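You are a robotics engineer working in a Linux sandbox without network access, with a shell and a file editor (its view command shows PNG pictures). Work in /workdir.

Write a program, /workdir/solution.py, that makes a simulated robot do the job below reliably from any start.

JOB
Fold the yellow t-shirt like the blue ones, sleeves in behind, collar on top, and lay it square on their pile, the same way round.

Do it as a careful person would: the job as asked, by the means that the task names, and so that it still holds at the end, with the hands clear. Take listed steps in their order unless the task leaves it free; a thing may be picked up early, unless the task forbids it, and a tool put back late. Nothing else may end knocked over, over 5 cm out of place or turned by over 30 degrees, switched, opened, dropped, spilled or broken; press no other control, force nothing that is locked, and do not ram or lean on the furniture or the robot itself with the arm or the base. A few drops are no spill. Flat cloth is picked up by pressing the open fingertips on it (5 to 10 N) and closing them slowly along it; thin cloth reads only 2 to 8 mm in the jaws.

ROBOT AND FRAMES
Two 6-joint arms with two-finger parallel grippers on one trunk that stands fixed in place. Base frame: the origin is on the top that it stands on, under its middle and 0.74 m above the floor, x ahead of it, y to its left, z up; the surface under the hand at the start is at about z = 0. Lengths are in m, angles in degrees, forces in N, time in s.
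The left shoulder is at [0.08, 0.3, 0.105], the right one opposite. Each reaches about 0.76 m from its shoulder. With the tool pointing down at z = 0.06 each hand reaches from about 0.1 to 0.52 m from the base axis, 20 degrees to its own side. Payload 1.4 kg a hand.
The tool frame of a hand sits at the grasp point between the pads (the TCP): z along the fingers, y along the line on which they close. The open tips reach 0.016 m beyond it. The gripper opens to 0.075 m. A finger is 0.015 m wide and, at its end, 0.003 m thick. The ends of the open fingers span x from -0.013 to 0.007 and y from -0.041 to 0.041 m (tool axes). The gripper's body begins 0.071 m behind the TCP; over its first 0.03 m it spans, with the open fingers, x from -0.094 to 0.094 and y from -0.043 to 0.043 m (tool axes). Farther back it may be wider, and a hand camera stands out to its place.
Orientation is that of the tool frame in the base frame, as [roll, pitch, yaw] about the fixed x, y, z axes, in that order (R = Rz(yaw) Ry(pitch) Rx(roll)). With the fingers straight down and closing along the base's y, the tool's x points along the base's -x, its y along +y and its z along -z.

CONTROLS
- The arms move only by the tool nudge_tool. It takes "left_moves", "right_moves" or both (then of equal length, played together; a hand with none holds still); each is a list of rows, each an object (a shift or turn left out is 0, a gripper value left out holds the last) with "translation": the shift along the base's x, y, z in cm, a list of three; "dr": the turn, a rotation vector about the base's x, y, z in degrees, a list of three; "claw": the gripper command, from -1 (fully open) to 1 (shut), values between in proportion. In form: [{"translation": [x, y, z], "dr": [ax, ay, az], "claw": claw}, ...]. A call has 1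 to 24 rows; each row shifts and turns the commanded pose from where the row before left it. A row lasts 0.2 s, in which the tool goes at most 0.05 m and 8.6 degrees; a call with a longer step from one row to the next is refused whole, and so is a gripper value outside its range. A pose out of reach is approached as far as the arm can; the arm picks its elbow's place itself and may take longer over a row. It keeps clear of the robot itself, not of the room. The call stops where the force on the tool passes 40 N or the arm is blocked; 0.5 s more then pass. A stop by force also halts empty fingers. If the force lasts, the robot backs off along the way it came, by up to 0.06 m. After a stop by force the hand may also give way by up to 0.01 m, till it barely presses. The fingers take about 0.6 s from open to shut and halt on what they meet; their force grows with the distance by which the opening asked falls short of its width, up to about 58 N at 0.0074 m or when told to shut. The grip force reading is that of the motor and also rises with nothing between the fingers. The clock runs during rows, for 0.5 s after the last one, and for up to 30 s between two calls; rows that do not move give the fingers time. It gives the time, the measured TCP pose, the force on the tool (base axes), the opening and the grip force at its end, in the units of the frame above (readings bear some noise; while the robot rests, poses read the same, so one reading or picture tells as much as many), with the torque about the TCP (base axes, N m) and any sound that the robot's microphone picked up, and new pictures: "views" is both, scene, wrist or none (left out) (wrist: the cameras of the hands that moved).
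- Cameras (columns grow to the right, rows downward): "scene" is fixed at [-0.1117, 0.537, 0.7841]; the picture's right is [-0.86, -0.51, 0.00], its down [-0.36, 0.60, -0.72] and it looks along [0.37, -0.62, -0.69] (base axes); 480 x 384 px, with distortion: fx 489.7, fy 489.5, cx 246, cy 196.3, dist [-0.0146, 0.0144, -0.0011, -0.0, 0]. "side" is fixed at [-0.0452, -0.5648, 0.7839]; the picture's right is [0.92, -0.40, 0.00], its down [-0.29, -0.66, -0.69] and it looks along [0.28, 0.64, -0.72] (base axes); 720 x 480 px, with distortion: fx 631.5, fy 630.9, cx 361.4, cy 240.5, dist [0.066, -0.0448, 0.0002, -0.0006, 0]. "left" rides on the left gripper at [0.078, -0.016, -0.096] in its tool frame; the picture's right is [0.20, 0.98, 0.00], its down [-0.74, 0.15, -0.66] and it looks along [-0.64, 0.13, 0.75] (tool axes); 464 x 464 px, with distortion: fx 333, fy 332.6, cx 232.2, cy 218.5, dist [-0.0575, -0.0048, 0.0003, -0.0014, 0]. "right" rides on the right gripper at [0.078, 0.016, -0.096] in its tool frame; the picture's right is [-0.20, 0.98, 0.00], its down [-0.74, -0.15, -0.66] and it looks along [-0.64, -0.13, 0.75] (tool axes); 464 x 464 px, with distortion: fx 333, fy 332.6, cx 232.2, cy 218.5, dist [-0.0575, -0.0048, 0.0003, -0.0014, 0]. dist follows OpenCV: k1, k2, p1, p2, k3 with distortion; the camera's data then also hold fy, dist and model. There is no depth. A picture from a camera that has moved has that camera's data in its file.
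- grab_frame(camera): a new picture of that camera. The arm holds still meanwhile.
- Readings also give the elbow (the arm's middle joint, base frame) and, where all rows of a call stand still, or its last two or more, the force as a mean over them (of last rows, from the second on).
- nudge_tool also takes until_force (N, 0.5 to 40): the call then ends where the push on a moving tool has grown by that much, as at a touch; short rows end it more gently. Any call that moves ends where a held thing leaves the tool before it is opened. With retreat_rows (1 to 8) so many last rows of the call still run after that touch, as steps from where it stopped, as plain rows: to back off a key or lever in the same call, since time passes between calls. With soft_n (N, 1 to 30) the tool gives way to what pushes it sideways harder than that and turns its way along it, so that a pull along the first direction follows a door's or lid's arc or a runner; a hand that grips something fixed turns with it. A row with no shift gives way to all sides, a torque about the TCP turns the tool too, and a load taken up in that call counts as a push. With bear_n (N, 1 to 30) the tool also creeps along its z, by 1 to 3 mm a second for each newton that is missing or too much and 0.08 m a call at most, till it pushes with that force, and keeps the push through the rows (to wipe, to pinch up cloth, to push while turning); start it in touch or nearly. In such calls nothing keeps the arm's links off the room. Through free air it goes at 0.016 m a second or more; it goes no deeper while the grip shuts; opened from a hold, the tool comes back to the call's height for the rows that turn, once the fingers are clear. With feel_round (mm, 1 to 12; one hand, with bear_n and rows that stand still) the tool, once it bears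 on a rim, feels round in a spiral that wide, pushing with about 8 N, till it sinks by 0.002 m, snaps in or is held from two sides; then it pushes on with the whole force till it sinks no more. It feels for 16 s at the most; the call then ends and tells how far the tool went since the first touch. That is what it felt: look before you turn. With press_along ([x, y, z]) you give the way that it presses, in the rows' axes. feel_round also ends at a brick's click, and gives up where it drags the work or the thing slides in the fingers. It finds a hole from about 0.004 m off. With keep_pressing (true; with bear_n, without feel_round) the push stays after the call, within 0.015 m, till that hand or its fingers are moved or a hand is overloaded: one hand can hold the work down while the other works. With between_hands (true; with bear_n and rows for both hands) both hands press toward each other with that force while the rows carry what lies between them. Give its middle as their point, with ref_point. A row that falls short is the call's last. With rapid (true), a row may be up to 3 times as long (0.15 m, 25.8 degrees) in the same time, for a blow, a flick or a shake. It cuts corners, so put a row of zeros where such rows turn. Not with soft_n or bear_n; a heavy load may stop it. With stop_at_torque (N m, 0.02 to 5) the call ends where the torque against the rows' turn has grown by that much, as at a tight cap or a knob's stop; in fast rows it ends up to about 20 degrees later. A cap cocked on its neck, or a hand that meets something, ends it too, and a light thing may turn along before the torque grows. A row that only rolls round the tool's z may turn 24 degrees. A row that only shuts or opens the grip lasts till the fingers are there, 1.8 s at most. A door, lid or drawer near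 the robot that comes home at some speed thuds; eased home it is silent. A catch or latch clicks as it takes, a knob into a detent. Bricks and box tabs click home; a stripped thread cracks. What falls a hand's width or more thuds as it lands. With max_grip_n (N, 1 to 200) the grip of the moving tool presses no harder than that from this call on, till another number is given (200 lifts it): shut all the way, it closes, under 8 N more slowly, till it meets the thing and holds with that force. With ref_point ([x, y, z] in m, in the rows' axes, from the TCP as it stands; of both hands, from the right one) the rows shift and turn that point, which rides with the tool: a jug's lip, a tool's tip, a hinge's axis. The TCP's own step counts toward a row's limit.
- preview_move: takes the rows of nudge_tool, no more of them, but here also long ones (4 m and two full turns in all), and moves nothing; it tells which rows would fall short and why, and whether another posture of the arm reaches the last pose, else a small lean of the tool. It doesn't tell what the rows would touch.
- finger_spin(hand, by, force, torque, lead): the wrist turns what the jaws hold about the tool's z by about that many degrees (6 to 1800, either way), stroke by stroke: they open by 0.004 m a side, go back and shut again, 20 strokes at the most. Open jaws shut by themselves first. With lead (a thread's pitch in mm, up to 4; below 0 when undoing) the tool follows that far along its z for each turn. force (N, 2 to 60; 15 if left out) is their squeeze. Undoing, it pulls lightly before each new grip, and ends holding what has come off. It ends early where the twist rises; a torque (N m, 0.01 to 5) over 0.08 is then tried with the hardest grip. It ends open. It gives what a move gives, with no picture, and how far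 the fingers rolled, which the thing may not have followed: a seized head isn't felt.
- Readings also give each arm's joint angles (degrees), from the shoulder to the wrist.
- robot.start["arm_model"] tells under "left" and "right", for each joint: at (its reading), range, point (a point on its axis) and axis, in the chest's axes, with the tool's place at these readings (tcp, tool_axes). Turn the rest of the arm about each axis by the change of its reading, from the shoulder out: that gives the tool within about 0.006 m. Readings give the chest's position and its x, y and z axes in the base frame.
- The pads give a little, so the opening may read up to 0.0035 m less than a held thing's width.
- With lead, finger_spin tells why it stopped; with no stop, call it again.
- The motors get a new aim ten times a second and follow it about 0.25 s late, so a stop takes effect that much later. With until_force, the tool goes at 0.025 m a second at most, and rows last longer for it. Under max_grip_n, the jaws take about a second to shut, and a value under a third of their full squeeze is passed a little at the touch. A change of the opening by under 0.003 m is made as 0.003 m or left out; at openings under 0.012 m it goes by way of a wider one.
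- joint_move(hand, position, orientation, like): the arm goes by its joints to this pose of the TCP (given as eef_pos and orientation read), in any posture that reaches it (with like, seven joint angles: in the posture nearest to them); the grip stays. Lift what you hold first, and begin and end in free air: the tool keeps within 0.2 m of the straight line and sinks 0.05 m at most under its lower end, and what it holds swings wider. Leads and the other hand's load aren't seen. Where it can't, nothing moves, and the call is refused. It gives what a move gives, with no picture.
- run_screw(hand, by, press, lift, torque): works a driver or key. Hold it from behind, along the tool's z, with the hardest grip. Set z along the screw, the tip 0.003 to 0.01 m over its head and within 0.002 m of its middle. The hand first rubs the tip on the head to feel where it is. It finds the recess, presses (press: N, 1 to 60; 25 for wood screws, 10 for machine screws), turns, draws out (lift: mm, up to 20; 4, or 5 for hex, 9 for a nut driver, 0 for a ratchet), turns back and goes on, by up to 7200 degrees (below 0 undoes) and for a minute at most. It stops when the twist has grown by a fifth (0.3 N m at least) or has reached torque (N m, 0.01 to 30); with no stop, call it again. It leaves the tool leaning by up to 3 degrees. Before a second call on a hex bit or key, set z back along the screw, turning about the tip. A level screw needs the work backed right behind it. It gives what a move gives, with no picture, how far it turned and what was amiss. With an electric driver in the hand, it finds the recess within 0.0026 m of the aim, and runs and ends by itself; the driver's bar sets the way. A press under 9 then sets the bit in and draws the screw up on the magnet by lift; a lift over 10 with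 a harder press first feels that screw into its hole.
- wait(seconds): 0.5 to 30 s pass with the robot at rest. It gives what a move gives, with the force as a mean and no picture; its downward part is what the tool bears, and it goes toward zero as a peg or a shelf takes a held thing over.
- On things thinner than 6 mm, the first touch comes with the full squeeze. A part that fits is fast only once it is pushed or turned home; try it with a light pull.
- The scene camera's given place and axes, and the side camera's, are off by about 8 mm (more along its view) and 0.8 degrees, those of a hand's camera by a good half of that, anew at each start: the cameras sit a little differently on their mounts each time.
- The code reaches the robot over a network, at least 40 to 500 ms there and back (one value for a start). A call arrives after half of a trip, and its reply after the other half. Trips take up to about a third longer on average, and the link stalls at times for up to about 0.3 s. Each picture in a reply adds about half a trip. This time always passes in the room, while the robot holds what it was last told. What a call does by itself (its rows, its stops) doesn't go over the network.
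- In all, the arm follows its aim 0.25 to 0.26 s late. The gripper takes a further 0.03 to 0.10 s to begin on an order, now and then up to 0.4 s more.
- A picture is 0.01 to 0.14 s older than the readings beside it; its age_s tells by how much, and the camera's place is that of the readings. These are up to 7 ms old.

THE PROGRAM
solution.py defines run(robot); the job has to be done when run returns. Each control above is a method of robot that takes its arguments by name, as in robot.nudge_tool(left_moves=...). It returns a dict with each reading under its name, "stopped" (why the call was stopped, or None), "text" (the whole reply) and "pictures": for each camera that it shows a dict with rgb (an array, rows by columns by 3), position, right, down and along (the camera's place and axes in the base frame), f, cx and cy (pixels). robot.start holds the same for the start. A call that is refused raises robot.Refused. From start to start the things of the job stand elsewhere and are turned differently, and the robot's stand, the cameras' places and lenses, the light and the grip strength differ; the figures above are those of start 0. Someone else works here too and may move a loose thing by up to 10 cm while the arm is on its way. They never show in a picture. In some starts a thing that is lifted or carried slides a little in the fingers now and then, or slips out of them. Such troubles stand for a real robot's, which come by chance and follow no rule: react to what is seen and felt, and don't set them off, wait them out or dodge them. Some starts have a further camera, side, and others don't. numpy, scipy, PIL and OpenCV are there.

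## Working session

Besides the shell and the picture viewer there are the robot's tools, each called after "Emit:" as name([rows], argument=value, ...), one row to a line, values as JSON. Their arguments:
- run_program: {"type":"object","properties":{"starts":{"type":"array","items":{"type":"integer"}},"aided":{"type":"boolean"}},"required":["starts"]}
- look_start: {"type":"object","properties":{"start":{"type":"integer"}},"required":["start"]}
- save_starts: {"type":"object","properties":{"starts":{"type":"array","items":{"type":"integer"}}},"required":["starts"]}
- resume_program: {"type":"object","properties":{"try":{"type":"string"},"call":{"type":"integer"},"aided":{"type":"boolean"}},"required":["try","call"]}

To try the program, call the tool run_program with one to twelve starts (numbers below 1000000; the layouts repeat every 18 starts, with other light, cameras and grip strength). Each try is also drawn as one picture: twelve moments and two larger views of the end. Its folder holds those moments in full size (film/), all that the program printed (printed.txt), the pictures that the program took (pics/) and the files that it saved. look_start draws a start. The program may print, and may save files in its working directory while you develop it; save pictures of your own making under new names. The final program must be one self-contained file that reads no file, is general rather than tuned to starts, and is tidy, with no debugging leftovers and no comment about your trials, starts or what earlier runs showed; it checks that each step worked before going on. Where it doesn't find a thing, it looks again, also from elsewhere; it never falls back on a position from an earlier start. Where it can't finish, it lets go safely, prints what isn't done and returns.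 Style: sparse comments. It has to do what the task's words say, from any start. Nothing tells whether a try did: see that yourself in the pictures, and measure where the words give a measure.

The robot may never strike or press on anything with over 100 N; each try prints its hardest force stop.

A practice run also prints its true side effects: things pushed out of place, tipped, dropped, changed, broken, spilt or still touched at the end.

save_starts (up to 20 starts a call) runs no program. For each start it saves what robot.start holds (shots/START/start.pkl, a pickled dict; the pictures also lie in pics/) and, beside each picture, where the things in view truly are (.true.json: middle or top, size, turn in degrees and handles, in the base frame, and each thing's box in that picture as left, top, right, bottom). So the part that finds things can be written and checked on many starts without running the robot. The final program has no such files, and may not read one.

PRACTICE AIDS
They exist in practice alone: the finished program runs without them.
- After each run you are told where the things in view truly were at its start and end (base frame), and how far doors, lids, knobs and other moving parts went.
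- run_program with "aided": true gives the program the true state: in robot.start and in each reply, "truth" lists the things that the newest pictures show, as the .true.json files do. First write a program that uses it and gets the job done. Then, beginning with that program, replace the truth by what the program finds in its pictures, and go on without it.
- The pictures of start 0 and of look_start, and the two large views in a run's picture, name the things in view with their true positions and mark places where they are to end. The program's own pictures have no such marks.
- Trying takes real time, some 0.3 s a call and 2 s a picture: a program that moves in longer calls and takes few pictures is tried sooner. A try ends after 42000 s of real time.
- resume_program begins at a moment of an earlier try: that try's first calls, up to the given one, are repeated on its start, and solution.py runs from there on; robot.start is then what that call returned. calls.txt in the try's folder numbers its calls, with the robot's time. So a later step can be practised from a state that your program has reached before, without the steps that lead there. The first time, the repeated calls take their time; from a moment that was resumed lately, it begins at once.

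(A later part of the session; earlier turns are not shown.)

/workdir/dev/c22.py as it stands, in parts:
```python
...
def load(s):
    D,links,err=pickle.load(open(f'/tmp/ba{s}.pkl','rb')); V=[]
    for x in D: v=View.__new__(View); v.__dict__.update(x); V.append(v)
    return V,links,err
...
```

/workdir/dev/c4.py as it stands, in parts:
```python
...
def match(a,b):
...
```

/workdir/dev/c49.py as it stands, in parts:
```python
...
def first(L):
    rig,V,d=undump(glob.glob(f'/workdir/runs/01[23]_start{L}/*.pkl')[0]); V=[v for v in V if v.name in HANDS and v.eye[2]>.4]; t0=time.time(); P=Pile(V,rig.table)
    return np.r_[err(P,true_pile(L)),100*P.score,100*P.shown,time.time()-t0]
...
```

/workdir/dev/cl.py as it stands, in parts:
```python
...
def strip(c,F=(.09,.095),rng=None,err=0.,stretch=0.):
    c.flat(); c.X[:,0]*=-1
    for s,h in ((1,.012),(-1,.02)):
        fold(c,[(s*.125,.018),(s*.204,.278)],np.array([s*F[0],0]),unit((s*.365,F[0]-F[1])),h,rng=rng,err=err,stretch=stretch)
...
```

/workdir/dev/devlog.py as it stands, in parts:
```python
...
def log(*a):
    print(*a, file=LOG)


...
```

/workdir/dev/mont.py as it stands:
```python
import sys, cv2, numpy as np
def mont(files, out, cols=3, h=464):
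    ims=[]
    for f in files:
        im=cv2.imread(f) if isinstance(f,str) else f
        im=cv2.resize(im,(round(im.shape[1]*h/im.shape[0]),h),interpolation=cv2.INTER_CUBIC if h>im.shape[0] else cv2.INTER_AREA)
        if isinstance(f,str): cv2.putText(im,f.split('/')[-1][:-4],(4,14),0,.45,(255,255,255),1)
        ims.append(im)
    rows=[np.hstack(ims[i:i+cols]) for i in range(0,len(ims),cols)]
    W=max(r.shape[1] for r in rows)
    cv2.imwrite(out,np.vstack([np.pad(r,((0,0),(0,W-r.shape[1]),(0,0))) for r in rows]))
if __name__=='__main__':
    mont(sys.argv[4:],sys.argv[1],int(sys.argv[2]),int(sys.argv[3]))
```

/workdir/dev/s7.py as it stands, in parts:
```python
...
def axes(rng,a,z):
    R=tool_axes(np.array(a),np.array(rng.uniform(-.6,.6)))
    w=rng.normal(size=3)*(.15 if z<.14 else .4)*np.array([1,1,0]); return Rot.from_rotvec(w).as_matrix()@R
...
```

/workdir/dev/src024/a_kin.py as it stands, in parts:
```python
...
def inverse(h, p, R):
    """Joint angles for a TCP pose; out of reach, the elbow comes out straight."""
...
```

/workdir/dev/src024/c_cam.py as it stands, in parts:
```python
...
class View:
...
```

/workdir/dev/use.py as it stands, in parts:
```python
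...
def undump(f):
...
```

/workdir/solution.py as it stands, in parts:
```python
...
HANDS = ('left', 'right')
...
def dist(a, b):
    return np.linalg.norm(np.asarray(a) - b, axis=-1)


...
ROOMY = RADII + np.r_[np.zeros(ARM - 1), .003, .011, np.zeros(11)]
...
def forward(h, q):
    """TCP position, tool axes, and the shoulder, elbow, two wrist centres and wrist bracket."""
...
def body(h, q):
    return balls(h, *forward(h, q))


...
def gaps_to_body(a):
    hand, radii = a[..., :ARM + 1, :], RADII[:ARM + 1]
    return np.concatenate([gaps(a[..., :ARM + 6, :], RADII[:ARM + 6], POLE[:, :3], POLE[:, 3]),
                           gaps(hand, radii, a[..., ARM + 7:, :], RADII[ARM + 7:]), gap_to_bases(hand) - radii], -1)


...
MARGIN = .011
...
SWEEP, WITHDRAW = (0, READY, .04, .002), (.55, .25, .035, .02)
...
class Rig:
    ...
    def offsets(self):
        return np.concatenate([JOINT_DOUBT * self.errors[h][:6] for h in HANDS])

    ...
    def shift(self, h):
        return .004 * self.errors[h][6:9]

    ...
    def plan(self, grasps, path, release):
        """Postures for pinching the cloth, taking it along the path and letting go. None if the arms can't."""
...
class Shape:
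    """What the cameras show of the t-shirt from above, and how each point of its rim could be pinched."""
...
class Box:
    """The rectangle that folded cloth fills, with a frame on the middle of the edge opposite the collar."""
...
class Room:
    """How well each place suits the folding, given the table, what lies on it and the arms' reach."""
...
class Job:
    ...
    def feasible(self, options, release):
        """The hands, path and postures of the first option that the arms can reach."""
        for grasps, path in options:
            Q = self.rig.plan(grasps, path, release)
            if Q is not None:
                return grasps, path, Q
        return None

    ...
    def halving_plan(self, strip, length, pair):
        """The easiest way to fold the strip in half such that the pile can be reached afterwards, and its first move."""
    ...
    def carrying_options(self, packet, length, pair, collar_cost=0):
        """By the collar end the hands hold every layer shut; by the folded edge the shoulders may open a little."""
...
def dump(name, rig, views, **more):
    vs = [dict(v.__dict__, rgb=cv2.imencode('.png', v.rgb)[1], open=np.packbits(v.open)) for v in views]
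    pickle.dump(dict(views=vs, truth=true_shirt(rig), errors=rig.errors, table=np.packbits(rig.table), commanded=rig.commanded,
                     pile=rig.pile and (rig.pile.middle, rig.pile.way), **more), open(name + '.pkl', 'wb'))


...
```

```bash
cd /workdir; python3 - <<'EOF'
for s,ns in ((344,(8,9)),(342,(8,9,10,11)),(335,(7,8))):
    L=open(f'runs/024_start{s}/log.txt').read().split('NOTE ')[1:]
    for n in ns:
        print('--',s,n); print('\n'.join(l[:210].replace('array','') for l in L[n].split('\n') if not l.startswith(('  ','PILE')) and l)[:2200])
EOF
```

```text
-- 344 8
8 views 4 hidden 0 cpu 91 (0.9, 0.059)
LIE area 0.113 error 8.6 flap 0.00 wrinkles 34 rough 1.01 size [0.99  0.958] at [0.345 0.033] -59.0 print False face -1
FOLDING COST [147. 186.] held -1 best 110
plan {'left': (([0.136, 0.126]), 3.0), 'right': (([ 0.208, -0.16 ]), 47.0)} cost 7 faults [0.   0.01 0.   0.   0.05 0.25 0.02 0.03 0.  ] at 17 OK
FOLD SIDE 1 [([0.131, 0.002]), ([0.216, 0.285])]
plan {'left': (([0.136, 0.126]), 3.0), 'right': (([ 0.208, -0.16 ]), 47.0)} cost 7 faults [0.   0.01 0.   0.   0.05 0.25 0.02 0.03 0.  ] at 17 OK
-- 344 9
9 views 4 hidden 0 cpu 97 (0.67, 0.063)
FOLLOW [ 0.008 -0.002] turn -0.03 misfit 0.36
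FOLD SIDE -1 [([-0.136,  0.011]), ([-0.231,  0.288])]
plan {'left': (([0.253, 0.202]), -119.0), 'right': (([0.479, 0.008]), -157.0)} cost 17 faults [0.01 0.01 0.   0.02 0.66 0.25 0.02 0.11 0.  ] at 17 OK
SLIDE cost 122 limit 250 side -1 by 1 [0.12 0.  ] turn 0.00
plan {'left': (([0.265, 0.258]), -119.0), 'right': (([0.491, 0.064]), -157.0)} cost 45 faults [0.02 0.1  0.   0.08 0.71 0.28 0.1  0.25 0.  ] at 17 OK
SLIDE cost 150 limit 250 side -1 by 1 [ 0.08 -0.04] turn 0.00
plan {'left': (([0.303, 0.252]), -128.0), 'right': (([0.495, 0.024]), -166.0)} cost 10 faults [ 0.    0.01  0.    0.01  0.45  0.27 -0.57  0.05  0.  ] at 18 OK
SLIDE cost 156 limit 250 side -1 by 1 [ 0.08 -0.04] turn -0.16
plan {'left': (([0.309, 0.191]), -133.0), 'right': (([ 0.482, -0.051]), -171.0)} cost 8 faults [ 0.    0.01  0.    0.    0.07  0.24 -0.4   0.02  0.  ] at 18 OK
SLIDE cost 159 limit 250 side -1 by 1 [0.12 0.  ] turn -0.24
plan {'left': (([0.22 , 0.181]), -119.0), 'right': (([ 0.445, -0.013]), -157.0)} cost 8 faults [0.   0.01 0.   0.   0.07 0.26 0.08 0.03 0.  ] at 18 OK
SLIDE cost 164 limit 250 side -1 by 1 [ 0.16 -0.  ] turn 0.00
UNTIDY a side is not folded in
-- 342 8
8 views 4 hidden 0 cpu 102 (0.93, 0.051)
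LIE area 0.109 error 7.7 flap 0.01 wrinkles 29 rough 0.96 size [0.977 0.955] at [0.305 0.087] 68.0 print False face -1
FOLDING COST [247. 221.] held -1 best 151
plan {'left': (([0.136, 0.254]), -26.0), 'right': (([ 0.108, -0.04 ]), 7.0)} cost 40 faults [0.03 0.12 0.   0.02 0.68 0.32 0.3  0.3  0.  ] at 4 OK
FOLD SIDE -1 [([-0.135, -0.001]), ([-0.219,  0.282])]
plan {'left': (([0.136, 0.254]), -26.0), 'right': (([ 0.108, -0.04 ]), 7.0)} cost 40 faults [0.03 0.12 0.   0.02 0.68 0.32 0.3  0.3  0.  ] at 4 OK
-- 342 9
9 views 4 hidden 0 cpu 113 (0.64, 0.05)
FOLLOW [-0.008 -0.001] turn 0.01 misfit 0.40
FOLD SIDE 1 [([0.14 , 0.021]), ([0.212, 0.247])]
plan {'left': (([0.514, 0.103]), 163.0), 'right': (([ 0.307, -0.111]), 124.0)} cost 11 faults [ 0.02  0.01  0.    0.02  0.31  0.24 -0.16  0.08  0.  ] at 18 OK
SLIDE cost 141 limit 250 side 1 by -1 [-0.04  0.02] turn -0.08
plan {'left': (([0.296, 0.231]), -23.0), 'right': (([ 0.189, -0.028]), -23.0)} cost 9 faults [ 0.    0.01  0.    0.    0.06  0.23 -0.26  0.02  0.  ] at 14 OK
SLID
-- 342 10
10 views 4 hidden 0 cpu 121 (0.68, 0.054)
FOLLOW [ 0.011 -0.003] turn -0.06 misfit 0.80
FOLD SIDE 1 [([0.21 , 0.255])]
plan {'left': (([0.493, 0.125]), 161.0), 'right': (([ 0.282, -0.085]), 123.0)} cost 7 faults [0.   0.01 0.   0.   0.16 0.26 0.01 0.03 0.  ] at 18 OK
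SLIDE cost 151 limit 250 side 1 by -1 [-0.04  0.02] turn -0.08
plan {'left': (([0.276, 0.258]), -24.0), 'right': (([0.136, 0.013]), -24.0)} cost 10 faults [0.   0.01 0.   0.   0.12 0.23 0.01 0.04 0.  ] at 14 OK
SLID
-- 342 11
11 views 4 hidden 0 cpu 130 (0.68, 0.058)
FOLLOW [0.006 0.   ] turn -0.09 misfit 0.53
FOLD SIDE 1 [([0.157, 0.3  ])]
plan {'left': (([0.44 , 0.186]), -166.0)} cost 4 faults [ 0.    0.01  0.    0.    0.08  0.24 -2.49  0.05  0.  ] at 18 OK
-- 335 7
7 views 4 hidden 0 cpu 99 (0.67, 0.036)
FOLLOW [ 0.007 -0.002] turn -0.00 misfit 0.42
FOLD SIDE -1 [([-0.139,  0.004]), ([-0.215,  0.261])]
plan {'left': (([0.608, 0.274]), -178.0), 'right': (([0.562, 0.01 ]), 154.0)} cost 62 faults [ 0.22  0.04  0.    0.07  0.7   0.23 -0.18  0.16  0.  ] at 3 OK
-- 335 8
8 views 4 hidden 0 cpu 103 (0.44, 0.036)
FOLLOW [-0.008 -0.007] turn -0.00 misfit 0.36
BOX [0.135 0.375] filled 0.99 jut 0.010 crooked 0.015 wrinkles 92 rough 0.72
HALVING 0.14 cost 220
BY fold 1 cost 39
plan {'left': (([0.31 , 0.113]), 61.0), 'right': (([0.427, 0.048]), 61.0)} cost 291 faults [0.05 0.02 0.03 0.25 0.7  0.21 0.22 0.3  0.69] at 12 OK
HALVING 0.18 cost 223
BY fold 1 cost 53
plan {'left': (([0.293, 0.083]), 61.0), 'right': (([0.41 , 0.018]), 61.0)} cost 269 faults [0.14 0.03 0.02 0.05 0.72 0.21 0.23 0.29 0.66] at 3 OK
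HALVING 0.00 cost 228
BY fold 1 cost 131
plan {'left': (([0.378, 0.236]), 61.0), 'right': (([0.495, 0.171]), 61.0)} cost 988 faults [0.3  0.43 0.1  0.43 1.15 0.38 0.46 1.19 1.61] at 12 NO
BY fold 1 cost 131
plan {'left': (([0.38 , 0.234]), 61.0), 'right': (([0.492, 0.172]), 61.0)} cost 1010 faults [0.3  0.48 0.12 0.37 1.16 0.45 0.61 1.16 1.61] at 12 NO
BY collar -1 cost 158
plan {'left': (([0.473, 0.399]), -119.0), 'right': (([0.583, 0.338]), -119.0)} cost 9074 faults [4.77 0.84 0.14 0.17 2.1  1.24 1.94 0.98 2.03] at 2 NO
BY collar -1 cost 158
plan {'left': (([0.476, 0.398]), -119.0), 'right': (([0.581, 0.339]), -119.0)} cost 8951 faults [4.73 0.83 0.09 0.1  2.1  1.24 1.93 1.   2.01] at 2 NO
BY fold -1 cost 236
plan {'left': (([0.495, 0.171]), 61.0), 'right': (([0.378, 0.236]), 61.0)} cost 1631 faults [0.25 0.24 0.68 0.45 1.08 1.1  0.73 1.13 2.  ] at 12 NO
BY fold -1 cost 236
plan {'left': (([0.492, 0.172]), 61.0), 'right': (([0.38 , 0.234]), 61.0)} cost 1609 faults [0.26 0.24 0.57 0.41 1.09 1.35 0.92 1.15 2.05] at 12 NO
HALVING 0.11 cost 239
BY fold 1 cost 52
plan {'left': (([0.327, 0.144]), 61.0), 'right': (([0.444, 0.079]), 61.0)} cost 408 faults [0.16 0.03 0.03 0.76 0.74 0.21 0.38 0.31 0.74] at 3 OK
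HALVING 0.07 cost 313
BY fold 1 cost 122
plan {'left': (([0.344, 0.175]), 61.0), 'right': (([0.461, 0.11 ]), 61.0)} cost 604 faults [0.16 0.06 0.04 0.29 0.79 0.36 0.24 0.71 1.63] at 12 NO
BY fold 1 cost 122
plan {'left': (([0.347, 0.173]), 61.0), 'right': (([0.458, 0.111]), 61.0)} cost 615 faults [0.13 0.06 0.03 0.14 0.83 0.37 0.28 0.71 1.63] at 12 NO
BY collar -1 cost 158
plan {'left': (([0.439, 0.338]), -119.0), 'right': (([0.549, 0.2
```

```bash
cd /workdir; python3 - <<'EOF'
import glob,re
import numpy as np
rows=[]
for run in ('023','024'):
  for d in sorted(glob.glob(f'/workdir/runs/{run}_start*/')):
    L=open(d+'log.txt').read().split('NOTE ')[1:]
    for n,b in enumerate(L):
        ls=b.split('\n'); first=[i for i,l in enumerate(ls) if re.match(r'  +\d+ \+',l) and ' op 0.00' in l or 'MISSED' in l]
        P=[l for l in ls[:first[0]] if l.startswith('plan') and l.endswith('OK')] if first else []
        if not P: continue
        l=P[-1]; f=np.array(l.split('faults')[1].split('at')[0].strip(' []').split(),float)
        rows.append((f[4],f[3],'MISSED' in b))
        if 'MISSED' in b:
            i=ls.index('MISSED'); r=[x for x in ls[:i] if re.match(r'  +\d+ \+',x)][-1]
            print(d[-4:-1],n,l[5:].replace('array','').split(' cost')[0].replace(' ',''),'lvl %.2f lean %.2f'%(f[3],f[4]),re.findall(r'op (\S+)',r),r.split('op')[-1][10:50])
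R=np.array(rows)
for a,b in ((0,.3),(.3,.5),(.5,.6),(.6,.7),(.7,.8),(.8,1)):
    k=(R[:,0]>=a)&(R[:,0]<b); print(a,b,k.sum(),R[k,2].sum())
EOF
```

```text
290 0 {'right':(([0.306,-0.244]),112.0)} lvl 0.00 lean 0.19 ['0.0750', '0.0000']  
293 13 {'left':(([0.402,0.154]),-43.0),'right':(([0.564,-0.212]),86.0)} lvl 0.09 lean 0.34 ['0.0025', '0.0000'] 
296 7 {'left':(([0.174,0.193]),-54.0),'right':(([0.058,0.139]),-54.0)} lvl 0.12 lean 0.71 ['0.0034', '0.0038']  
302 5 {'left':(([0.204,0.368]),-32.0),'right':(([0.158,0.068]),1.0)} lvl 0.00 lean 0.09 ['0.0000', '0.0030']  
302 6 {'left':(([0.211,0.351]),-31.0),'right':(([0.156,0.064]),3.0)} lvl 0.00 lean 0.10 ['0.0000', '0.0039']  
302 7 {'left':(([0.235,0.362]),-54.0),'right':(([0.15,0.08]),-7.0)} lvl 0.00 lean 0.15 ['0.0000', '0.0039']  
302 8 {'left':(([0.204,0.357]),-36.0),'right':(([0.156,0.103]),-13.0)} lvl 0.00 lean 0.27 ['0.0000', '0.0044'] 
302 25 {'left':(([0.256,-0.055]),-130.0),'right':(([0.154,0.033]),-130.0)} lvl 0.27 lean 0.78 ['0.0074', '0.0000']  
309 5 {'left':(([0.334,0.046]),-99.0),'right':(([0.564,-0.154]),-151.0)} lvl 0.05 lean 0.49 ['0.0035', '0.0000'] 
319 0 {'right':(([0.402,-0.048]),174.0)} lvl 0.00 lean 0.05 ['0.0751', '0.0000']  
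319 11 {'left':(([0.535,-0.013]),162.0),'right':(([0.508,-0.137]),162.0)} lvl 0.14 lean 0.71 ['0.0031', '0.0038']  
322 9 {'left':(([0.163,0.169]),-46.0),'right':(([0.079,0.083]),-46.0)} lvl 0.18 lean 0.90 ['0.0036', '0.0040']  
326 10 {'left':(([0.362,-0.13]),122.0),'right':(([0.265,-0.211]),122.0)} lvl 0.13 lean 0.61 ['0.0000', '0.0024']  
336 13 {'left':(([0.246,0.06]),-48.0),'right':(([0.151,-0.023]),-48.0)} lvl 0.19 lean 0.48 ['0.0357', '0.0448'] manded pose is now the measured one
337 0 {'right':(([0.398,-0.048]),174.0)} lvl 0.00 lean 0.05 ['0.0751', '0.0000']  
345 14 {'left':(([0.37,-0.142]),122.0),'right':(([0.27,-0.219]),122.0)} lvl 0.37 lean 0.69 ['0.0000', '0.0031']  
345 16 {'left':(([0.171,0.162]),-50.0),'right':(([0.076,0.08]),-50.0)} lvl 0.14 lean 0.67 ['0.0039', '0.0047']  
357 0 {'right':(([0.314,-0.21]),113.0)} lvl 0.00 lean 0.20 ['0.0751', '0.0000']  
359 5 {'left':(([0.074,-0.12]),24.0),'right':(([0.298,-0.33]),64.0)} lvl 0.02 lean 0.56 ['0.0000', '0.0029']  
359 6 {'left':(([0.08,-0.118]),22.0),'right':(([0.291,-0.331]),64.0)} lvl 0.01 lean 0.57 ['0.0000', '0.0029']  
359 7 {'left':(([0.097,-0.134]),39.0),'right':(([0.273,-0.318]),41.0)} lvl 0.04 lean 0.70 ['0.0000', '0.0040']  
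359 14 {'left':(([0.266,0.036]),-56.0),'right':(([0.153,-0.035]),-56.0)} lvl 0.02 lean 0.08 ['0.0356', '0.0454']  the other arm); the commanded pose is n
0 0.3 230 9.0
0.3 0.5 67 3.0
0.5 0.6 27 2.0
0.6 0.7 56 3.0
0.7 0.8 34 4.0
0.8 1 9 1.0
```

```bash
cd /workdir; python3 - <<'EOF'
import glob,re
for s,n in ((336,13),(359,14)):
    L=open(f'runs/024_start{s}/log.txt').read().split('NOTE ')[1:]
    print('\n'.join(l[:420].replace('array','') for l in L[n].split('\n') if l.startswith(('  ','MISS')) or l.startswith('plan') and l.endswith('OK')))
    print()
for f in sorted(glob.glob('runs/02[1-4]_start*/log.txt')):
    for l in open(f):
        if re.match(r'  +\d+ \+',l) and len(l.split('op')[-1])>25 and 'sound' not in l: print(f[5:17],l[20:].strip()[:300])
EOF
ls runs/024_start336 | head -50 | tr '\n' ' '
```

```text
plan {'left': (([0.26 , 0.051]), 132.0), 'right': (([ 0.161, -0.039]), 132.0)} cost 175 faults [0.01 0.02 0.04 0.01 0.67 0.28 0.18 0.19 0.04] at 12 OK
plan {'left': (([ 0.391, -0.099]), 132.0), 'right': (([ 0.297, -0.184]), 132.0)} cost 118 faults [0.08 0.19 0.06 0.05 0.74 0.44 0.38 0.28 0.13] at 17 OK
plan {'left': (([0.246, 0.06 ]), -48.0), 'right': (([ 0.151, -0.023]), -48.0)} cost 150 faults [0.18 0.09 0.   0.19 0.48 0.49 0.3  0.36 0.41] at 13 OK
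  6146 + 43s t=593.9 n=22 l [0.243 0.053 0.05 ] F[-1  0  1] op 0.0445 0 r [ 0.148 -0.042  0.046] F[1 0 2] op 0.0448 0 
  6189 + 16s t=595.7 n=12 l [0.242 0.05  0.022] F[ 1 -2 -1] op 0.0357 0 r [ 0.146 -0.04   0.02 ] F[ 1  0 -1] op 0.0448 0 stopped in row 4 (right hand): the force on the tool passed its limit at 40 N (the readings are from after the stop); the commanded pose is now the measured one
MISSED
  6205 + 24s t=597.2 n=1 l [0.242 0.049 0.022] F[-1  0  0] op 0.0745 0 r [ 0.15  -0.044  0.021] F[ 1 -1  2] op 0.0745 0 
  6229 + 16s t=599.0 n=5 l [0.241 0.052 0.126] F[ 1 -1 -2] op 0.0745 0 r [ 0.146 -0.043  0.121] F[ 1  2 -2] op 0.0749 0 
  6245 + 11s t=604.5 n=22 l [0.246 0.05  0.368] F[ 0 -1  0] op 0.0745 0 r [ 0.225 -0.106  0.372] F[ 0  1 -1] op 0.0749 0 
  JOINT MOVE [0.244 0.052 0.374] [0.2462, 0.0506, 0.3694] 606.4
  JOINT MOVE [ 0.222 -0.106  0.375] [0.224, -0.1057, 0.3725] 607.3
  6263 +  5s t=610.1 n=7 l [0.169 0.072 0.388] F[2 0 3] op 0.0745 0 r [ 0.315 -0.129  0.371] F[-2  2 -2] op 0.0749 0 

  5188 + 14s t=527.0 n=14 l [0.269 0.178 0.362] F[ 0  1 -1] op 0.0749 0 r [ 0.391 -0.148  0.387] F[-3  2 -3] op 0.0745 0 
  5203 +  8s t=530.1 n=7 l [0.174 0.148 0.387] F[1 2 2] op 0.0749 0 r [ 0.308 -0.116  0.392] F[ 1 -1  3] op 0.0745 0 
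plan {'left': (([0.266, 0.036]), -56.0), 'right': (([ 0.153, -0.035]), -56.0)} cost 240 faults [0.12 0.05 0.24 0.02 0.08 0.18 0.69 0.11 0.16] at 15 OK
  5218 + 30s t=542.5 n=21 l [0.272 0.059 0.046] F[5 6 2] op 0.0446 0 r [ 0.144 -0.068  0.054] F[-5 -5  2] op 0.0454 0 
  5249 + 28s t=544.2 n=12 l [0.273 0.072 0.02 ] F[-1  1  0] op 0.0356 0 r [ 0.13  -0.092  0.022] F[ 0 -2  0] op 0.0454 0 stopped in row 4 (right hand): the force on the tool passed its limit at 40 N (the readings are from after the stop) (hand on the other arm); the commanded pose is now the measured one
MISSED
  5276 + 29s t=545.5 n=1 l [0.275 0.071 0.02 ] F[-1  2  0] op 0.0745 0 r [ 0.136 -0.097  0.024] F[ 2 -2  2] op 0.0749 0 
  5306 + 23s t=547.3 n=5 l [0.275 0.068 0.119] F[1 0 0] op 0.0745 0 r [ 0.127 -0.088  0.13 ] F[ 0 -1 -2] op 0.0749 0 
  5329 + 11s t=552.3 n=20 l [0.186 0.023 0.33 ] F[ 1  0 -1] op 0.0745 0 r [ 0.214 -0.085  0.363] F[ 0  1 -2] op 0.0749 0 
  JOINT MOVE [0.181 0.027 0.336] [0.183, 0.0254, 0.3319] 554.1
  JOINT MOVE [ 0.207 -0.094  0.37 ] [0.2102, -0.0925, 0.3677] 555.0
  5347 +  6s t=557.7 n=7 l [0.102 0.065 0.382] F[1 0 2] op 0.0745 0 r [ 0.16  -0.124  0.405] F[0 1 3] op 0.0749 0 

021_start252 n=24 l [0.263 0.186 0.343] F[0 0 0] op 0.0000 0 r [ 0.344 -0.028  0.359] F[-1  0  0] op 0.0038 58 stopped in row 12 (left hand): the held thing left the tool; the commanded pose is now the measured one
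021_start260 n=24 l [ 0.014 -0.11   0.419] F[2 0 1] op 0.0028 50 r [ 0.203 -0.331  0.457] F[-2  2  2] op 0.0023 37  left hand out of reach, approached as far as the arm can: row 24 (row 24: the arm would meet the robot's body; short by 0.008 m and 2.0 degrees)
024_start336 n=12 l [0.242 0.05  0.022] F[ 1 -2 -1] op 0.0357 0 r [ 0.146 -0.04   0.02 ] F[ 1  0 -1] op 0.0448 0 stopped in row 4 (right hand): the force on the tool passed its limit at 40 N (the readings are from after the stop); the commanded pose is now the measured one
024_start359 n=12 l [0.273 0.072 0.02 ] F[-1  1  0] op 0.0356 0 r [ 0.13  -0.092  0.022] F[ 0 -2  0] op 0.0454 0 stopped in row 4 (right hand): the force on the tool passed its limit at 40 N (the readings are from after the stop) (hand on the other arm); the commanded pose is now the measured one
calls.txt film film.png log.txt pics printed.txt solution.py step0.pkl step1.pkl step10.pkl step11.pkl step12.pkl step13.pkl step14.pkl step15.pkl step16.pkl step17.pkl step18.pkl step19.pkl step2.pkl step20.pkl step3.pkl step4.pkl step5.pkl step6.pkl step7.pkl step8.pkl step9.pkl 
```

```bash
cd /workdir; grep -n -E "^ *[0-9]+" runs/024_start359/calls.txt | awk '$0 ~ /54[0-9]\.[0-9]/' | cut -c1-260 | head; tail -3 runs/024_start359/calls.txt | cut -c1-300; ls runs/024_start359/pics | tail -50 | tr '\n' ' '; cat runs/024_start359/printed.txt | tail; python3 - <<'EOF'
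import glob,re
import numpy as np
for f in sorted(glob.glob('runs/02[1-4]_start*/log.txt')):
    n=0
    for l in open(f):
        if l.startswith('NOTE'): n=l.split()[1]
        m=re.findall(r'F\[([^\]]*)\]',l); p=re.findall(r'[lr] \[([^\]]*)\]',l)
        if len(m)==2:
            a,b=(np.array(x.split(),float) for x in m); pa,pb=(np.array(x.split(),float) for x in p[:2]); d=pa-pb; D=np.linalg.norm(d); d/=D
            if D<.25 and a@d>3 and b@d<-3: print(f[5:17],n,l[14:].strip()[:150])
EOF
```

```text
106:106 542.5 s nudge_tool
107:107 544.2 s nudge_tool
108:108 545.5 s nudge_tool
109:109 547.3 s nudge_tool
122 604.9 s nudge_tool
123 606.0 s nudge_tool
124 609.5 s nudge_tool
122_right.json 122_right.png 123_left.json 123_left.png 123_right.json 123_right.png 124_left.json 124_left.png 124_right.json 124_right.png 124_scene.json 124_scene.png 125_left.json 125_left.png 125_right.json 125_right.png 125_scene.json 125_scene.png 126_left.json 126_left.png 126_right.json 126_right.png 126_scene.json 126_scene.png 127_left.json 127_left.png 127_right.json 127_right.png 127_scene.json 127_scene.png 128_left.json 128_left.png 128_right.json 128_right.png 128_scene.json 128_scene.png 129_left.json 129_left.png 129_right.json 129_right.png 129_scene.json 129_scene.png 131_left.json 131_left.png 131_right.json 131_right.png 132_left.json 132_left.png 132_right.json 132_right.png neat at 16
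done
021_start260 7 =333.2 n=12 l [ 0.306 -0.019  0.033] F[-2  3 -2] op 0.0023 60 r [ 0.512 -0.151  0.028] F[10  2  1] op 0.0023 60
021_start260 12 =527.7 n=22 l [ 0.357 -0.157  0.045] F[-4  6 -2] op 0.0455 0 r [ 0.526 -0.214  0.05 ] F[4 0 2] op 0.0453 0
021_start282 7 =354.6 n=24 l [0.138 0.113 0.415] F[1 3 3] op 0.0750 0 r [ 0.155 -0.124  0.399] F[ 1 -3 -2] op 0.0750 0
024_start344 20 =798.2 n=24 l [0.089 0.011 0.301] F[ 0  3 -5] op 0.0749 0 r [ 0.196 -0.054  0.395] F[2 0 5] op 0.0749 0
024_start359 14 =542.5 n=21 l [0.272 0.059 0.046] F[5 6 2] op 0.0446 0 r [ 0.144 -0.068  0.054] F[-5 -5  2] op 0.0454 0
```

```bash
cd /workdir; export OMP_NUM_THREADS=1 OPENBLAS_NUM_THREADS=1; ls runs/024_start359/pics | grep png | sed -n '/^1[01]/p' | tr '\n' ' '; cat > /tmp/t3.py <<'EOF'
exec(open('/workdir/dev/use.py').read())
LINES=[]; log=lambda *a:print(*[str(x)[:200] for x in a])
exec(open('/workdir/runs/024_start359/solution.py').read().split('import os, pickle, time')[0])
VARIANT=dict(collar=False)
for s,n in ((359,14),(336,13)):
    rig,V,d=undump(f'/workdir/runs/024_start{s}/step{n}.pkl'); rig.margin=MARGIN; rig.commanded=d['commanded']
    print('offsets',rig.offsets().round(1),[rig.shift(h) for h in HANDS])
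    job=Job.__new__(Job); job.rig=rig; job.misses=0; job.room=Room(rig); job.shape=Shape(rig,V,.014); job.shape.deeper=0
    G=pickle.load(open(f'/workdir/runs/024_start{s}/step{n+1}.pkl','rb'))['grasps']; way=G['left'][1]
    box=Box(job.shape,way)
    if s==359: plan=job.feasible(job.carrying_options(box.frame,box.size[1],job.shape.grasp_pair),WITHDRAW)
    else: plan=job.halving_plan(box.frame,box.size[1],job.shape.grasp_pair)[1]
    Q=plan[2]; pickle.dump((Q,rig.offsets()),open(f'/tmp/q{s}.pkl','wb'))
    for i in range(6):
        for nm,q in (('true',Q[i]),('read',Q[i]-rig.offsets())):
            (pa,Ra,ja),(pb,Rb,jb)=forward('left',q[:6]),forward('right',q[6:]); a,b=body('left',q[:6]),body('right',q[6:])
            g=dist(a[:,None],b)-ROOMY[:,None]-ROOMY; k=np.unravel_index(g.argmin(),g.shape)
            print(i,nm,q.round(),pa,pb,'gap %.4f'%g.min(),k,'body %.3f'%gaps_to_body(b).min(),gaps_to_body(b).argmin(),'x',Ra[:,0].round(1),Rb[:,0].round(1))
EOF
python3 /tmp/t3.py 2>&1 | sed 's/np.int64//g' | cut -c1-250
```

```text
100_left.png 100_right.png 100_scene.png 101_left.png 101_right.png 101_scene.png 102_left.png 102_right.png 102_scene.png 103_left.png 103_right.png 103_scene.png 104_left.png 104_right.png 105_left.png 105_right.png 106_left.png 106_right.png 106_scene.png 107_left.png 107_right.png 107_scene.png 108_left.png 108_right.png 108_scene.png 109_left.png 109_right.png 109_scene.png 110_left.png 110_right.png 111_left.png 111_right.png 112_left.png 112_right.png 113_left.png 113_right.png 114_left.png 114_right.png 114_scene.png 115_left.png 115_right.png 115_scene.png 118_left.png 118_right.png offsets [ 0.5 -0.4 -0.5 -5.3 -0.2 -1.  -0.3 -0.1  0.2  0.2 -1.2  3.2] [array([-0.011,  0.   ,  0.   ]), array([ 0.006,  0.   , -0.004])]
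LANDING [54. 51. 14. 18.]
BY fold 1 cost 2
plan {'left': (array([0.266, 0.036]), -56.0), 'right': (array([ 0.153, -0.035]), -56.0)} cost 211 faults [0.06 0.02 0.04 0.07 0.7  0.18 0.34 0.19 0.09] at 22 OK
0 true [ 39.  16.  93.  68.  79.  72.  76. -19. 127.  46. 106.  37.] [0.281 0.029 0.106] [ 0.144 -0.05   0.106] gap 0.0258 ((16), (10)) body 0.079 5 x [-0.8 -0.5  0.2] [-0.7 -0.5 -0.5]
0 read [ 38.  16.  94.  73.  79.  73.  76. -19. 126.  46. 107.  34.] [0.266 0.045 0.102] [ 0.147 -0.051  0.107] gap 0.0236 ((16), (10)) body 0.080 5 x [-0.8 -0.6  0.2] [-0.7 -0.5 -0.5]
1 true [ 40.  24.  96.  63.  81.  72.  76.  -9. 131.  38. 105.  38.] [0.282 0.028 0.044] [ 0.144 -0.049  0.045] gap 0.0238 ((16), (10)) body 0.053 5 x [-0.8 -0.5  0.2] [-0.7 -0.5 -0.4]
1 read [ 39.  24.  97.  68.  81.  73.  76.  -9. 131.  38. 107.  34.] [0.267 0.045 0.043] [ 0.148 -0.05   0.047] gap 0.0195 ((16), (10)) body 0.053 5 x [-0.8 -0.6  0.2] [-0.7 -0.6 -0.4]
2 true [ 41.  27. 100.  55.  85.  69.  76.  -5. 138.  28. 106.  36.] [0.283 0.028 0.004] [ 0.143 -0.049  0.007] gap 0.0143 ((16), (10)) body 0.034 5 x [-0.9 -0.5  0.1] [-0.7 -0.5 -0.4]
2 read [ 41.  28. 100.  60.  85.  70.  76.  -5. 138.  28. 107.  33.] [0.267 0.046 0.003] [ 0.147 -0.05   0.008] gap 0.0097 ((16), (10)) body 0.034 5 x [-0.9 -0.5  0.1] [-0.7 -0.6 -0.4]
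3 true [ 42.  28. 100.  54.  86.  72.  75.  -6. 140.  26. 106.  35.] [ 0.285  0.023 -0.   ] [ 0.146 -0.054  0.003] gap 0.0125 ((16), (8)) body 0.035 5 x [-0.9 -0.5  0.1] [-0.7 -0.6 -0.4]
3 read [ 42.  28. 101.  59.  86.  73.  76.  -6. 140.  26. 107.  32.] [ 0.269  0.042 -0.002] [ 0.15  -0.054  0.004] gap 0.0092 ((16), (10)) body 0.036 5 x [-0.8 -0.5  0.1] [-0.7 -0.6 -0.4]
4 true [ 40.  25.  95.  62.  82.  73.  74. -10. 133.  36. 104.  35.] [0.285 0.024 0.038] [ 0.147 -0.053  0.039] gap 0.0199 ((16), (10)) body 0.055 5 x [-0.8 -0.5  0.1] [-0.7 -0.5 -0.4]
4 read [ 40.  26.  96.  67.  82.  74.  74.  -9. 133.  36. 105.  32.] [0.269 0.041 0.037] [ 0.151 -0.054  0.04 ] gap 0.0154 ((16), (10)) body 0.055 5 x [-0.8 -0.6  0.2] [-0.7 -0.6 -0.4]
5 true [ 39.  26.  90.  67.  80.  73.  72. -11. 128.  45. 102.  34.] [0.292 0.017 0.063] [ 0.151 -0.062  0.065] gap 0.0251 ((16), (10)) body 0.070 5 x [-0.8 -0.5  0.2] [-0.8 -0.5 -0.4]
5 read [ 39.  26.  90.  72.  80.  74.  72. -11. 128.  45. 103.  31.] [0.277 0.033 0.062] [ 0.155 -0.063  0.066] gap 0.0211 ((16), (10)) body 0.071 5 x [-0.8 -0.6  0.2] [-0.7 -0.6 -0.4]
offsets [ 0.   0.  -0.2  0.1 -0.7  2.6  0.2 -0.3 -0.1 -1.7  1.1 -4.6] [array([ 0.005,  0.001, -0.002]), array([-0.005,  0.002, -0.002])]
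LANDING [47. 50. 12. 11.]
HALVING -0.14 cost 45
BY fold -1 cost 10
plan {'left': (array([0.258, 0.052]), 132.0), 'right': (array([ 0.159, -0.038]), 132.0)} cost 176 faults [0.01 0.02 0.04 0.01 0.68 0.27 0.19 0.21 0.03] at 12 OK
plan {'left': (array([ 0.387, -0.096]), 132.0), 'right': (array([ 0.294, -0.18 ]), 132.0)} cost 129 faults [0.06 0.24 0.02 0.03 0.72 0.54 0.61 0.34 0.3 ] at 17 OK
plan {'left': (array([0.247, 0.059]), -48.0), 'right': (array([ 0.151, -0.023]), -48.0)} cost 153 faults [0.23 0.08 0.01 0.24 0.42 0.5  0.21 0.34 0.43] at 14 OK
0 true [ 38.  -0. 113.  60.  76.  93.  74. -16. 125.  42. 103.  25.] [0.247 0.052 0.107] [ 0.154 -0.039  0.104] gap 0.0163 ((16), (10)) body 0.080 5 x [-0.6 -0.8  0.2] [-0.6 -0.6 -0.5]
0 read [ 38.  -0. 113.  60.  77.  90.  74. -16. 125.  44. 102.  30.] [0.247 0.055 0.106] [ 0.148 -0.043  0.1  ] gap 0.0185 ((16), (10)) body 0.077 5 x [-0.6 -0.8  0.2] [-0.7 -0.6 -0.5]
1 true [ 39.   8. 117.  53.  78.  96.  73.  -6. 129.  36. 101.  25.] [0.246 0.049 0.046] [ 0.155 -0.038  0.044] gap 0.0137 ((16), (10)) body 0.058 5 x [-0.5 -0.8  0.2] [-0.6 -0.7 -0.4]
1 read [ 39.   8. 117.  53.  79.  94.  72.  -6. 129.  38. 100.  30.] [0.245 0.052 0.045] [ 0.147 -0.043  0.041] gap 0.0116 ((16), (10)) body 0.056 5 x [-0.6 -0.8  0.2] [-0.7 -0.6 -0.4]
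2 true [ 42.   9. 125.  43.  82. 110.  71.   3. 129.  32.  97.  23.] [0.243 0.047 0.007] [ 0.155 -0.037  0.006] gap 0.0105 ((16), (8)) body 0.046 5 x [-0.4 -0.9  0.1] [-0.7 -0.7 -0.3]
2 read [ 42.   9. 126.  43.  83. 107.  70.   3. 130.  34.  96.  28.] [0.242 0.05  0.006] [ 0.148 -0.042  0.004] gap 0.0109 ((16), (10)) body 0.043 5 x [-0.4 -0.9  0.1] [-0.7 -0.6 -0.3]
3 true [ 44.   9. 125.  42.  84. 111.  70.   4. 129.  33.  96.  21.] [0.246 0.043 0.004] [ 0.159 -0.041  0.002] gap 0.0099 ((16), (8)) body 0.049 5 x [-0.4 -0.9  0.1] [-0.6 -0.7 -0.3]
3 read [ 44.   9. 125.  41.  85. 109.  69.   4. 129.  35.  95.  26.] [0.245 0.046 0.002] [ 0.151 -0.046  0.   ] gap 0.0096 ((16), (10)) body 0.046 5 x [-0.4 -0.9  0.1] [-0.7 -0.7 -0.2]
4 true [ 40.   5. 121.  48.  81. 102.  72.  -0. 124.  41. 101.  23.] [0.251 0.047 0.041] [ 0.159 -0.04   0.038] gap 0.0120 ((16), (8)) body 0.057 5 x [-0.5 -0.9  0.2] [-0.6 -0.7 -0.3]
4 read [ 40.   5. 122.  48.  82.  99.  72.   0. 125.  43. 100.  27.] [0.25 0.05 0.04] [ 0.151 -0.045  0.035] gap 0.0112 ((16), (10)) body 0.054 5 x [-0.5 -0.8  0.2] [-0.7 -0.7 -0.3]
5 true [ 38.   6. 121.  51.  79.  94.  75.   2. 122.  43. 101.  26.] [0.241 0.062 0.04 ] [ 0.146 -0.028  0.039] gap 0.0138 ((16), (8)) body 0.048 5 x [-0.5 -0.8  0.2] [-0.6 -0.7 -0.3]
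5 read [ 38.   6. 121.  51.  80.  92.  75.   2. 122.  44. 100.  30.] [0.24  0.065 0.038] [ 0.139 -0.033  0.036] gap 0.0114 ((16), (10)) body 0.045 5 x [-0.6 -0.8  0.2] [-0.7 -0.7 -0.3]
```

```bash
cd /workdir; export OMP_NUM_THREADS=1 OPENBLAS_NUM_THREADS=1; cat > /tmp/t4.py <<'EOF'
exec(open('/workdir/dev/use.py').read())
def pose(s,k,h):
    j=json.load(open(f'/workdir/runs/024_start{s}/pics/{k:03d}_{h}.json')); st=pickle.load(open(f'/workdir/shots/{s%18}/start.pkl','rb')); v=View(h,st); p0,R0,_=forward(h,v.joints)
    u,_,w=np.linalg.svd([j[a] for a in ('right','down','along')]); ax=u@w; R=ax.T@v.axes@R0; p=np.array(j['position'])-R@((v.eye-p0)@R0)
    return inverse(h,p,R)
ims=[]
for s,ks in ((359,(106,107,108)),(336,None)):
    if ks is None:
        k=[int(l.split()[0]) for l in open(f'/workdir/runs/024_start{s}/calls.txt') if ' 593.9 ' in l][0]; ks=(k,k+1,k+2)
    off=pickle.load(open(f'/tmp/q{s}.pkl','rb'))[1]
    for k in ks:
        q0=np.r_[pose(s,k,'left'),pose(s,k,'right')]
        for nm,q in (('read',q0),('true',q0+off)):
            (pa,Ra,ja),(pb,Rb,jb)=forward('left',q[:6]),forward('right',q[6:]); a,b=body('left',q[:6]),body('right',q[6:])
            g=dist(a[:,None],b)-ROOMY[:,None]-ROOMY; kk=np.unravel_index(g.argmin(),g.shape)
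            print(s,k,nm,q.round().astype(int),pa,pb,'gap %.4f'%g.min(),*kk,'body %.3f'%gaps_to_body(b).min(),gaps_to_body(b).argmin(),'x',Ra[:,0].round(1),Rb[:,0].round(1))
    ims+=[cv2.resize(cv2.imread(f'/workdir/runs/024_start{s}/pics/{ks[1]:03d}_{c}.png'),(440,400)) for c in ('scene','left','right')]
mont(ims,'/workdir/v/a.png',3,400)
EOF
python3 /tmp/t4.py 2>&1 | cut -c1-250
```

```text
359 106 read [ 14  -1 132  70  77  43  94  25  89  53 112  58] [0.169 0.203 0.054] [0.061 0.111 0.058] gap 0.0342 16 10 body 0.028 42 x [-0.8 -0.5  0.4] [-0.8 -0.5 -0.4]
359 106 true [ 14  -2 131  65  76  42  94  25  89  54 111  61] [0.19  0.197 0.047] [0.058 0.111 0.057] gap 0.0357 16 10 body 0.027 42 x [-0.8 -0.5  0.3] [-0.8 -0.5 -0.4]
359 107 read [ 15   4 130  70  76  45  90  26  93  49 106  59] [0.17  0.196 0.045] [0.068 0.106 0.034] gap 0.0368 16 10 body 0.022 16 x [-0.7 -0.5  0.5] [-0.8 -0.5 -0.3]
359 107 true [ 16   4 130  65  76  44  90  26  93  50 104  63] [0.189 0.19  0.037] [0.066 0.106 0.034] gap 0.0362 16 10 body 0.028 16 x [-0.8 -0.5  0.4] [-0.9 -0.4 -0.3]
359 108 read [ 44  52  52  79  78  76  48 -16 135  47  99  15] [ 0.339 -0.072  0.041] [ 0.208 -0.158  0.048] gap 0.0147 16 10 body 0.030 39 x [-0.8 -0.5  0.2] [-0.8 -0.5 -0.3]
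359 108 true [ 44  52  51  74  78  75  48 -16 136  47  98  18] [ 0.352 -0.09   0.046] [ 0.204 -0.155  0.047] gap 0.0197 16 10 body 0.035 39 x [-0.9 -0.5  0.2] [-0.8 -0.5 -0.3]
336 118 read [ 33  -2  98  64  83  40  22  31  55  72  67 -15] [0.294 0.092 0.169] [ 0.451 -0.085  0.18 ] gap 0.1239 9 9 body 0.151 39 x [-1.  -0.1 -0.2] [-0.7 -0.5 -0.5]
336 118 true [ 33  -2  98  64  82  43  22  30  55  70  68 -20] [0.294 0.088 0.171] [ 0.461 -0.086  0.183] gap 0.1219 17 9 body 0.160 39 x [-1.  -0.2 -0.2] [-0.6 -0.6 -0.5]
336 119 read [ 40  11 109  53  94  19  22  55  42  71  68 -52] [0.287 0.101 0.049] [ 0.522 -0.078  0.045] gap 0.1032 17 9 body 0.221 39 x [-0.9  0.4 -0.1] [-0.2 -0.9 -0.4]
336 119 true [ 40  11 109  53  93  22  23  55  42  69  69 -57] [0.286 0.097 0.05 ] [ 0.534 -0.077  0.048] gap 0.1042 17 9 body 0.235 39 x [-0.9  0.3 -0.1] [-0.1 -0.9 -0.4]
336 120 read [ 41  12 112  48  93  19  25  54  49  68  72 -69] [0.284 0.097 0.031] [ 0.517 -0.077  0.022] gap 0.0929 17 9 body 0.252 36 x [-0.9  0.4 -0.1] [ 0.1 -0.9 -0.3]
336 120 true [ 41  12 112  48  92  22  25  53  49  66  73 -74] [0.282 0.093 0.032] [ 0.529 -0.074  0.026] gap 0.0957 17 9 body 0.254 36 x [-0.9  0.3 -0.1] [ 0.2 -0.9 -0.3]
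```

```bash
cd /workdir; export OMP_NUM_THREADS=1 OPENBLAS_NUM_THREADS=1; python3 - <<'EOF'
s=open('/tmp/t4.py').read()
a=s.index("for s,ks in"); b=s.index("    off=")
s=s[:a]+"""for s,t in ((359,(0.272,0.059,0.046)),(336,(.243,.053,.05))):
    K=[int(f.split('/')[-1][:3]) for f in sorted(glob.glob(f'/workdir/runs/024_start{s}/pics/*_left.json'))[90:]]
    k=min(K,key=lambda k:dist(forward('left',pose(s,k,'left'))[0],t)); ks=(k,k+1)
"""+s[b:]
open('/tmp/t4.py','w').write(s.replace("ks[1]:03d","ks[0]:03d"))
EOF
python3 /tmp/t4.py 2>&1 | cut -c1-250
```

```text
359 114 read [ 37  22  99  68  83  76  69   2 118  57  96  30] [0.272 0.06  0.046] [ 0.144 -0.069  0.054] gap 0.0153 16 10 body 0.066 3 x [-0.8 -0.6  0.2] [-0.8 -0.6 -0.1]
359 114 true [ 38  22  98  63  83  75  69   2 118  57  95  34] [0.289 0.044 0.047] [ 0.14  -0.068  0.054] gap 0.0200 16 10 body 0.065 3 x [-0.8 -0.6  0.1] [-0.8 -0.6 -0.1]
359 115 read [ 40  21 104  63  92  84  68   9 120  58  92  26] [0.273 0.073 0.02 ] [ 0.13  -0.094  0.023] gap 0.0063 16 17 body 0.051 5 x [-0.7 -0.7 -0. ] [-0.7 -0.7  0.1]
359 115 true [ 40  21 104  58  91  82  67   9 121  58  91  29] [0.29  0.055 0.022] [ 0.126 -0.092  0.023] gap 0.0123 16 17 body 0.050 5 x [-0.7 -0.7 -0. ] [-0.8 -0.6  0.1]
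336 126 read [ 39   6 118  53  78  96  72  -5 127  40  99  30] [0.242 0.054 0.049] [ 0.148 -0.042  0.046] gap 0.0109 16 10 body 0.058 5 x [-0.5 -0.8  0.2] [-0.7 -0.6 -0.3]
336 126 true [ 39   6 118  53  77  98  72  -5 127  39 100  25] [0.243 0.051 0.051] [ 0.155 -0.037  0.049] gap 0.0128 16 10 body 0.061 5 x [-0.5 -0.8  0.2] [-0.6 -0.7 -0.4]
336 127 read [ 41   7 124  46  81 104  72   0 129  36  97  29] [0.242 0.05  0.022] [ 0.147 -0.04   0.019] gap 0.0124 16 10 body 0.047 5 x [-0.5 -0.9  0.2] [-0.7 -0.6 -0.3]
336 127 true [ 41   7 123  46  80 107  72   0 129  35  98  24] [0.243 0.047 0.024] [ 0.154 -0.035  0.022] gap 0.0122 16 8 body 0.049 5 x [-0.4 -0.9  0.2] [-0.7 -0.7 -0.3]
```

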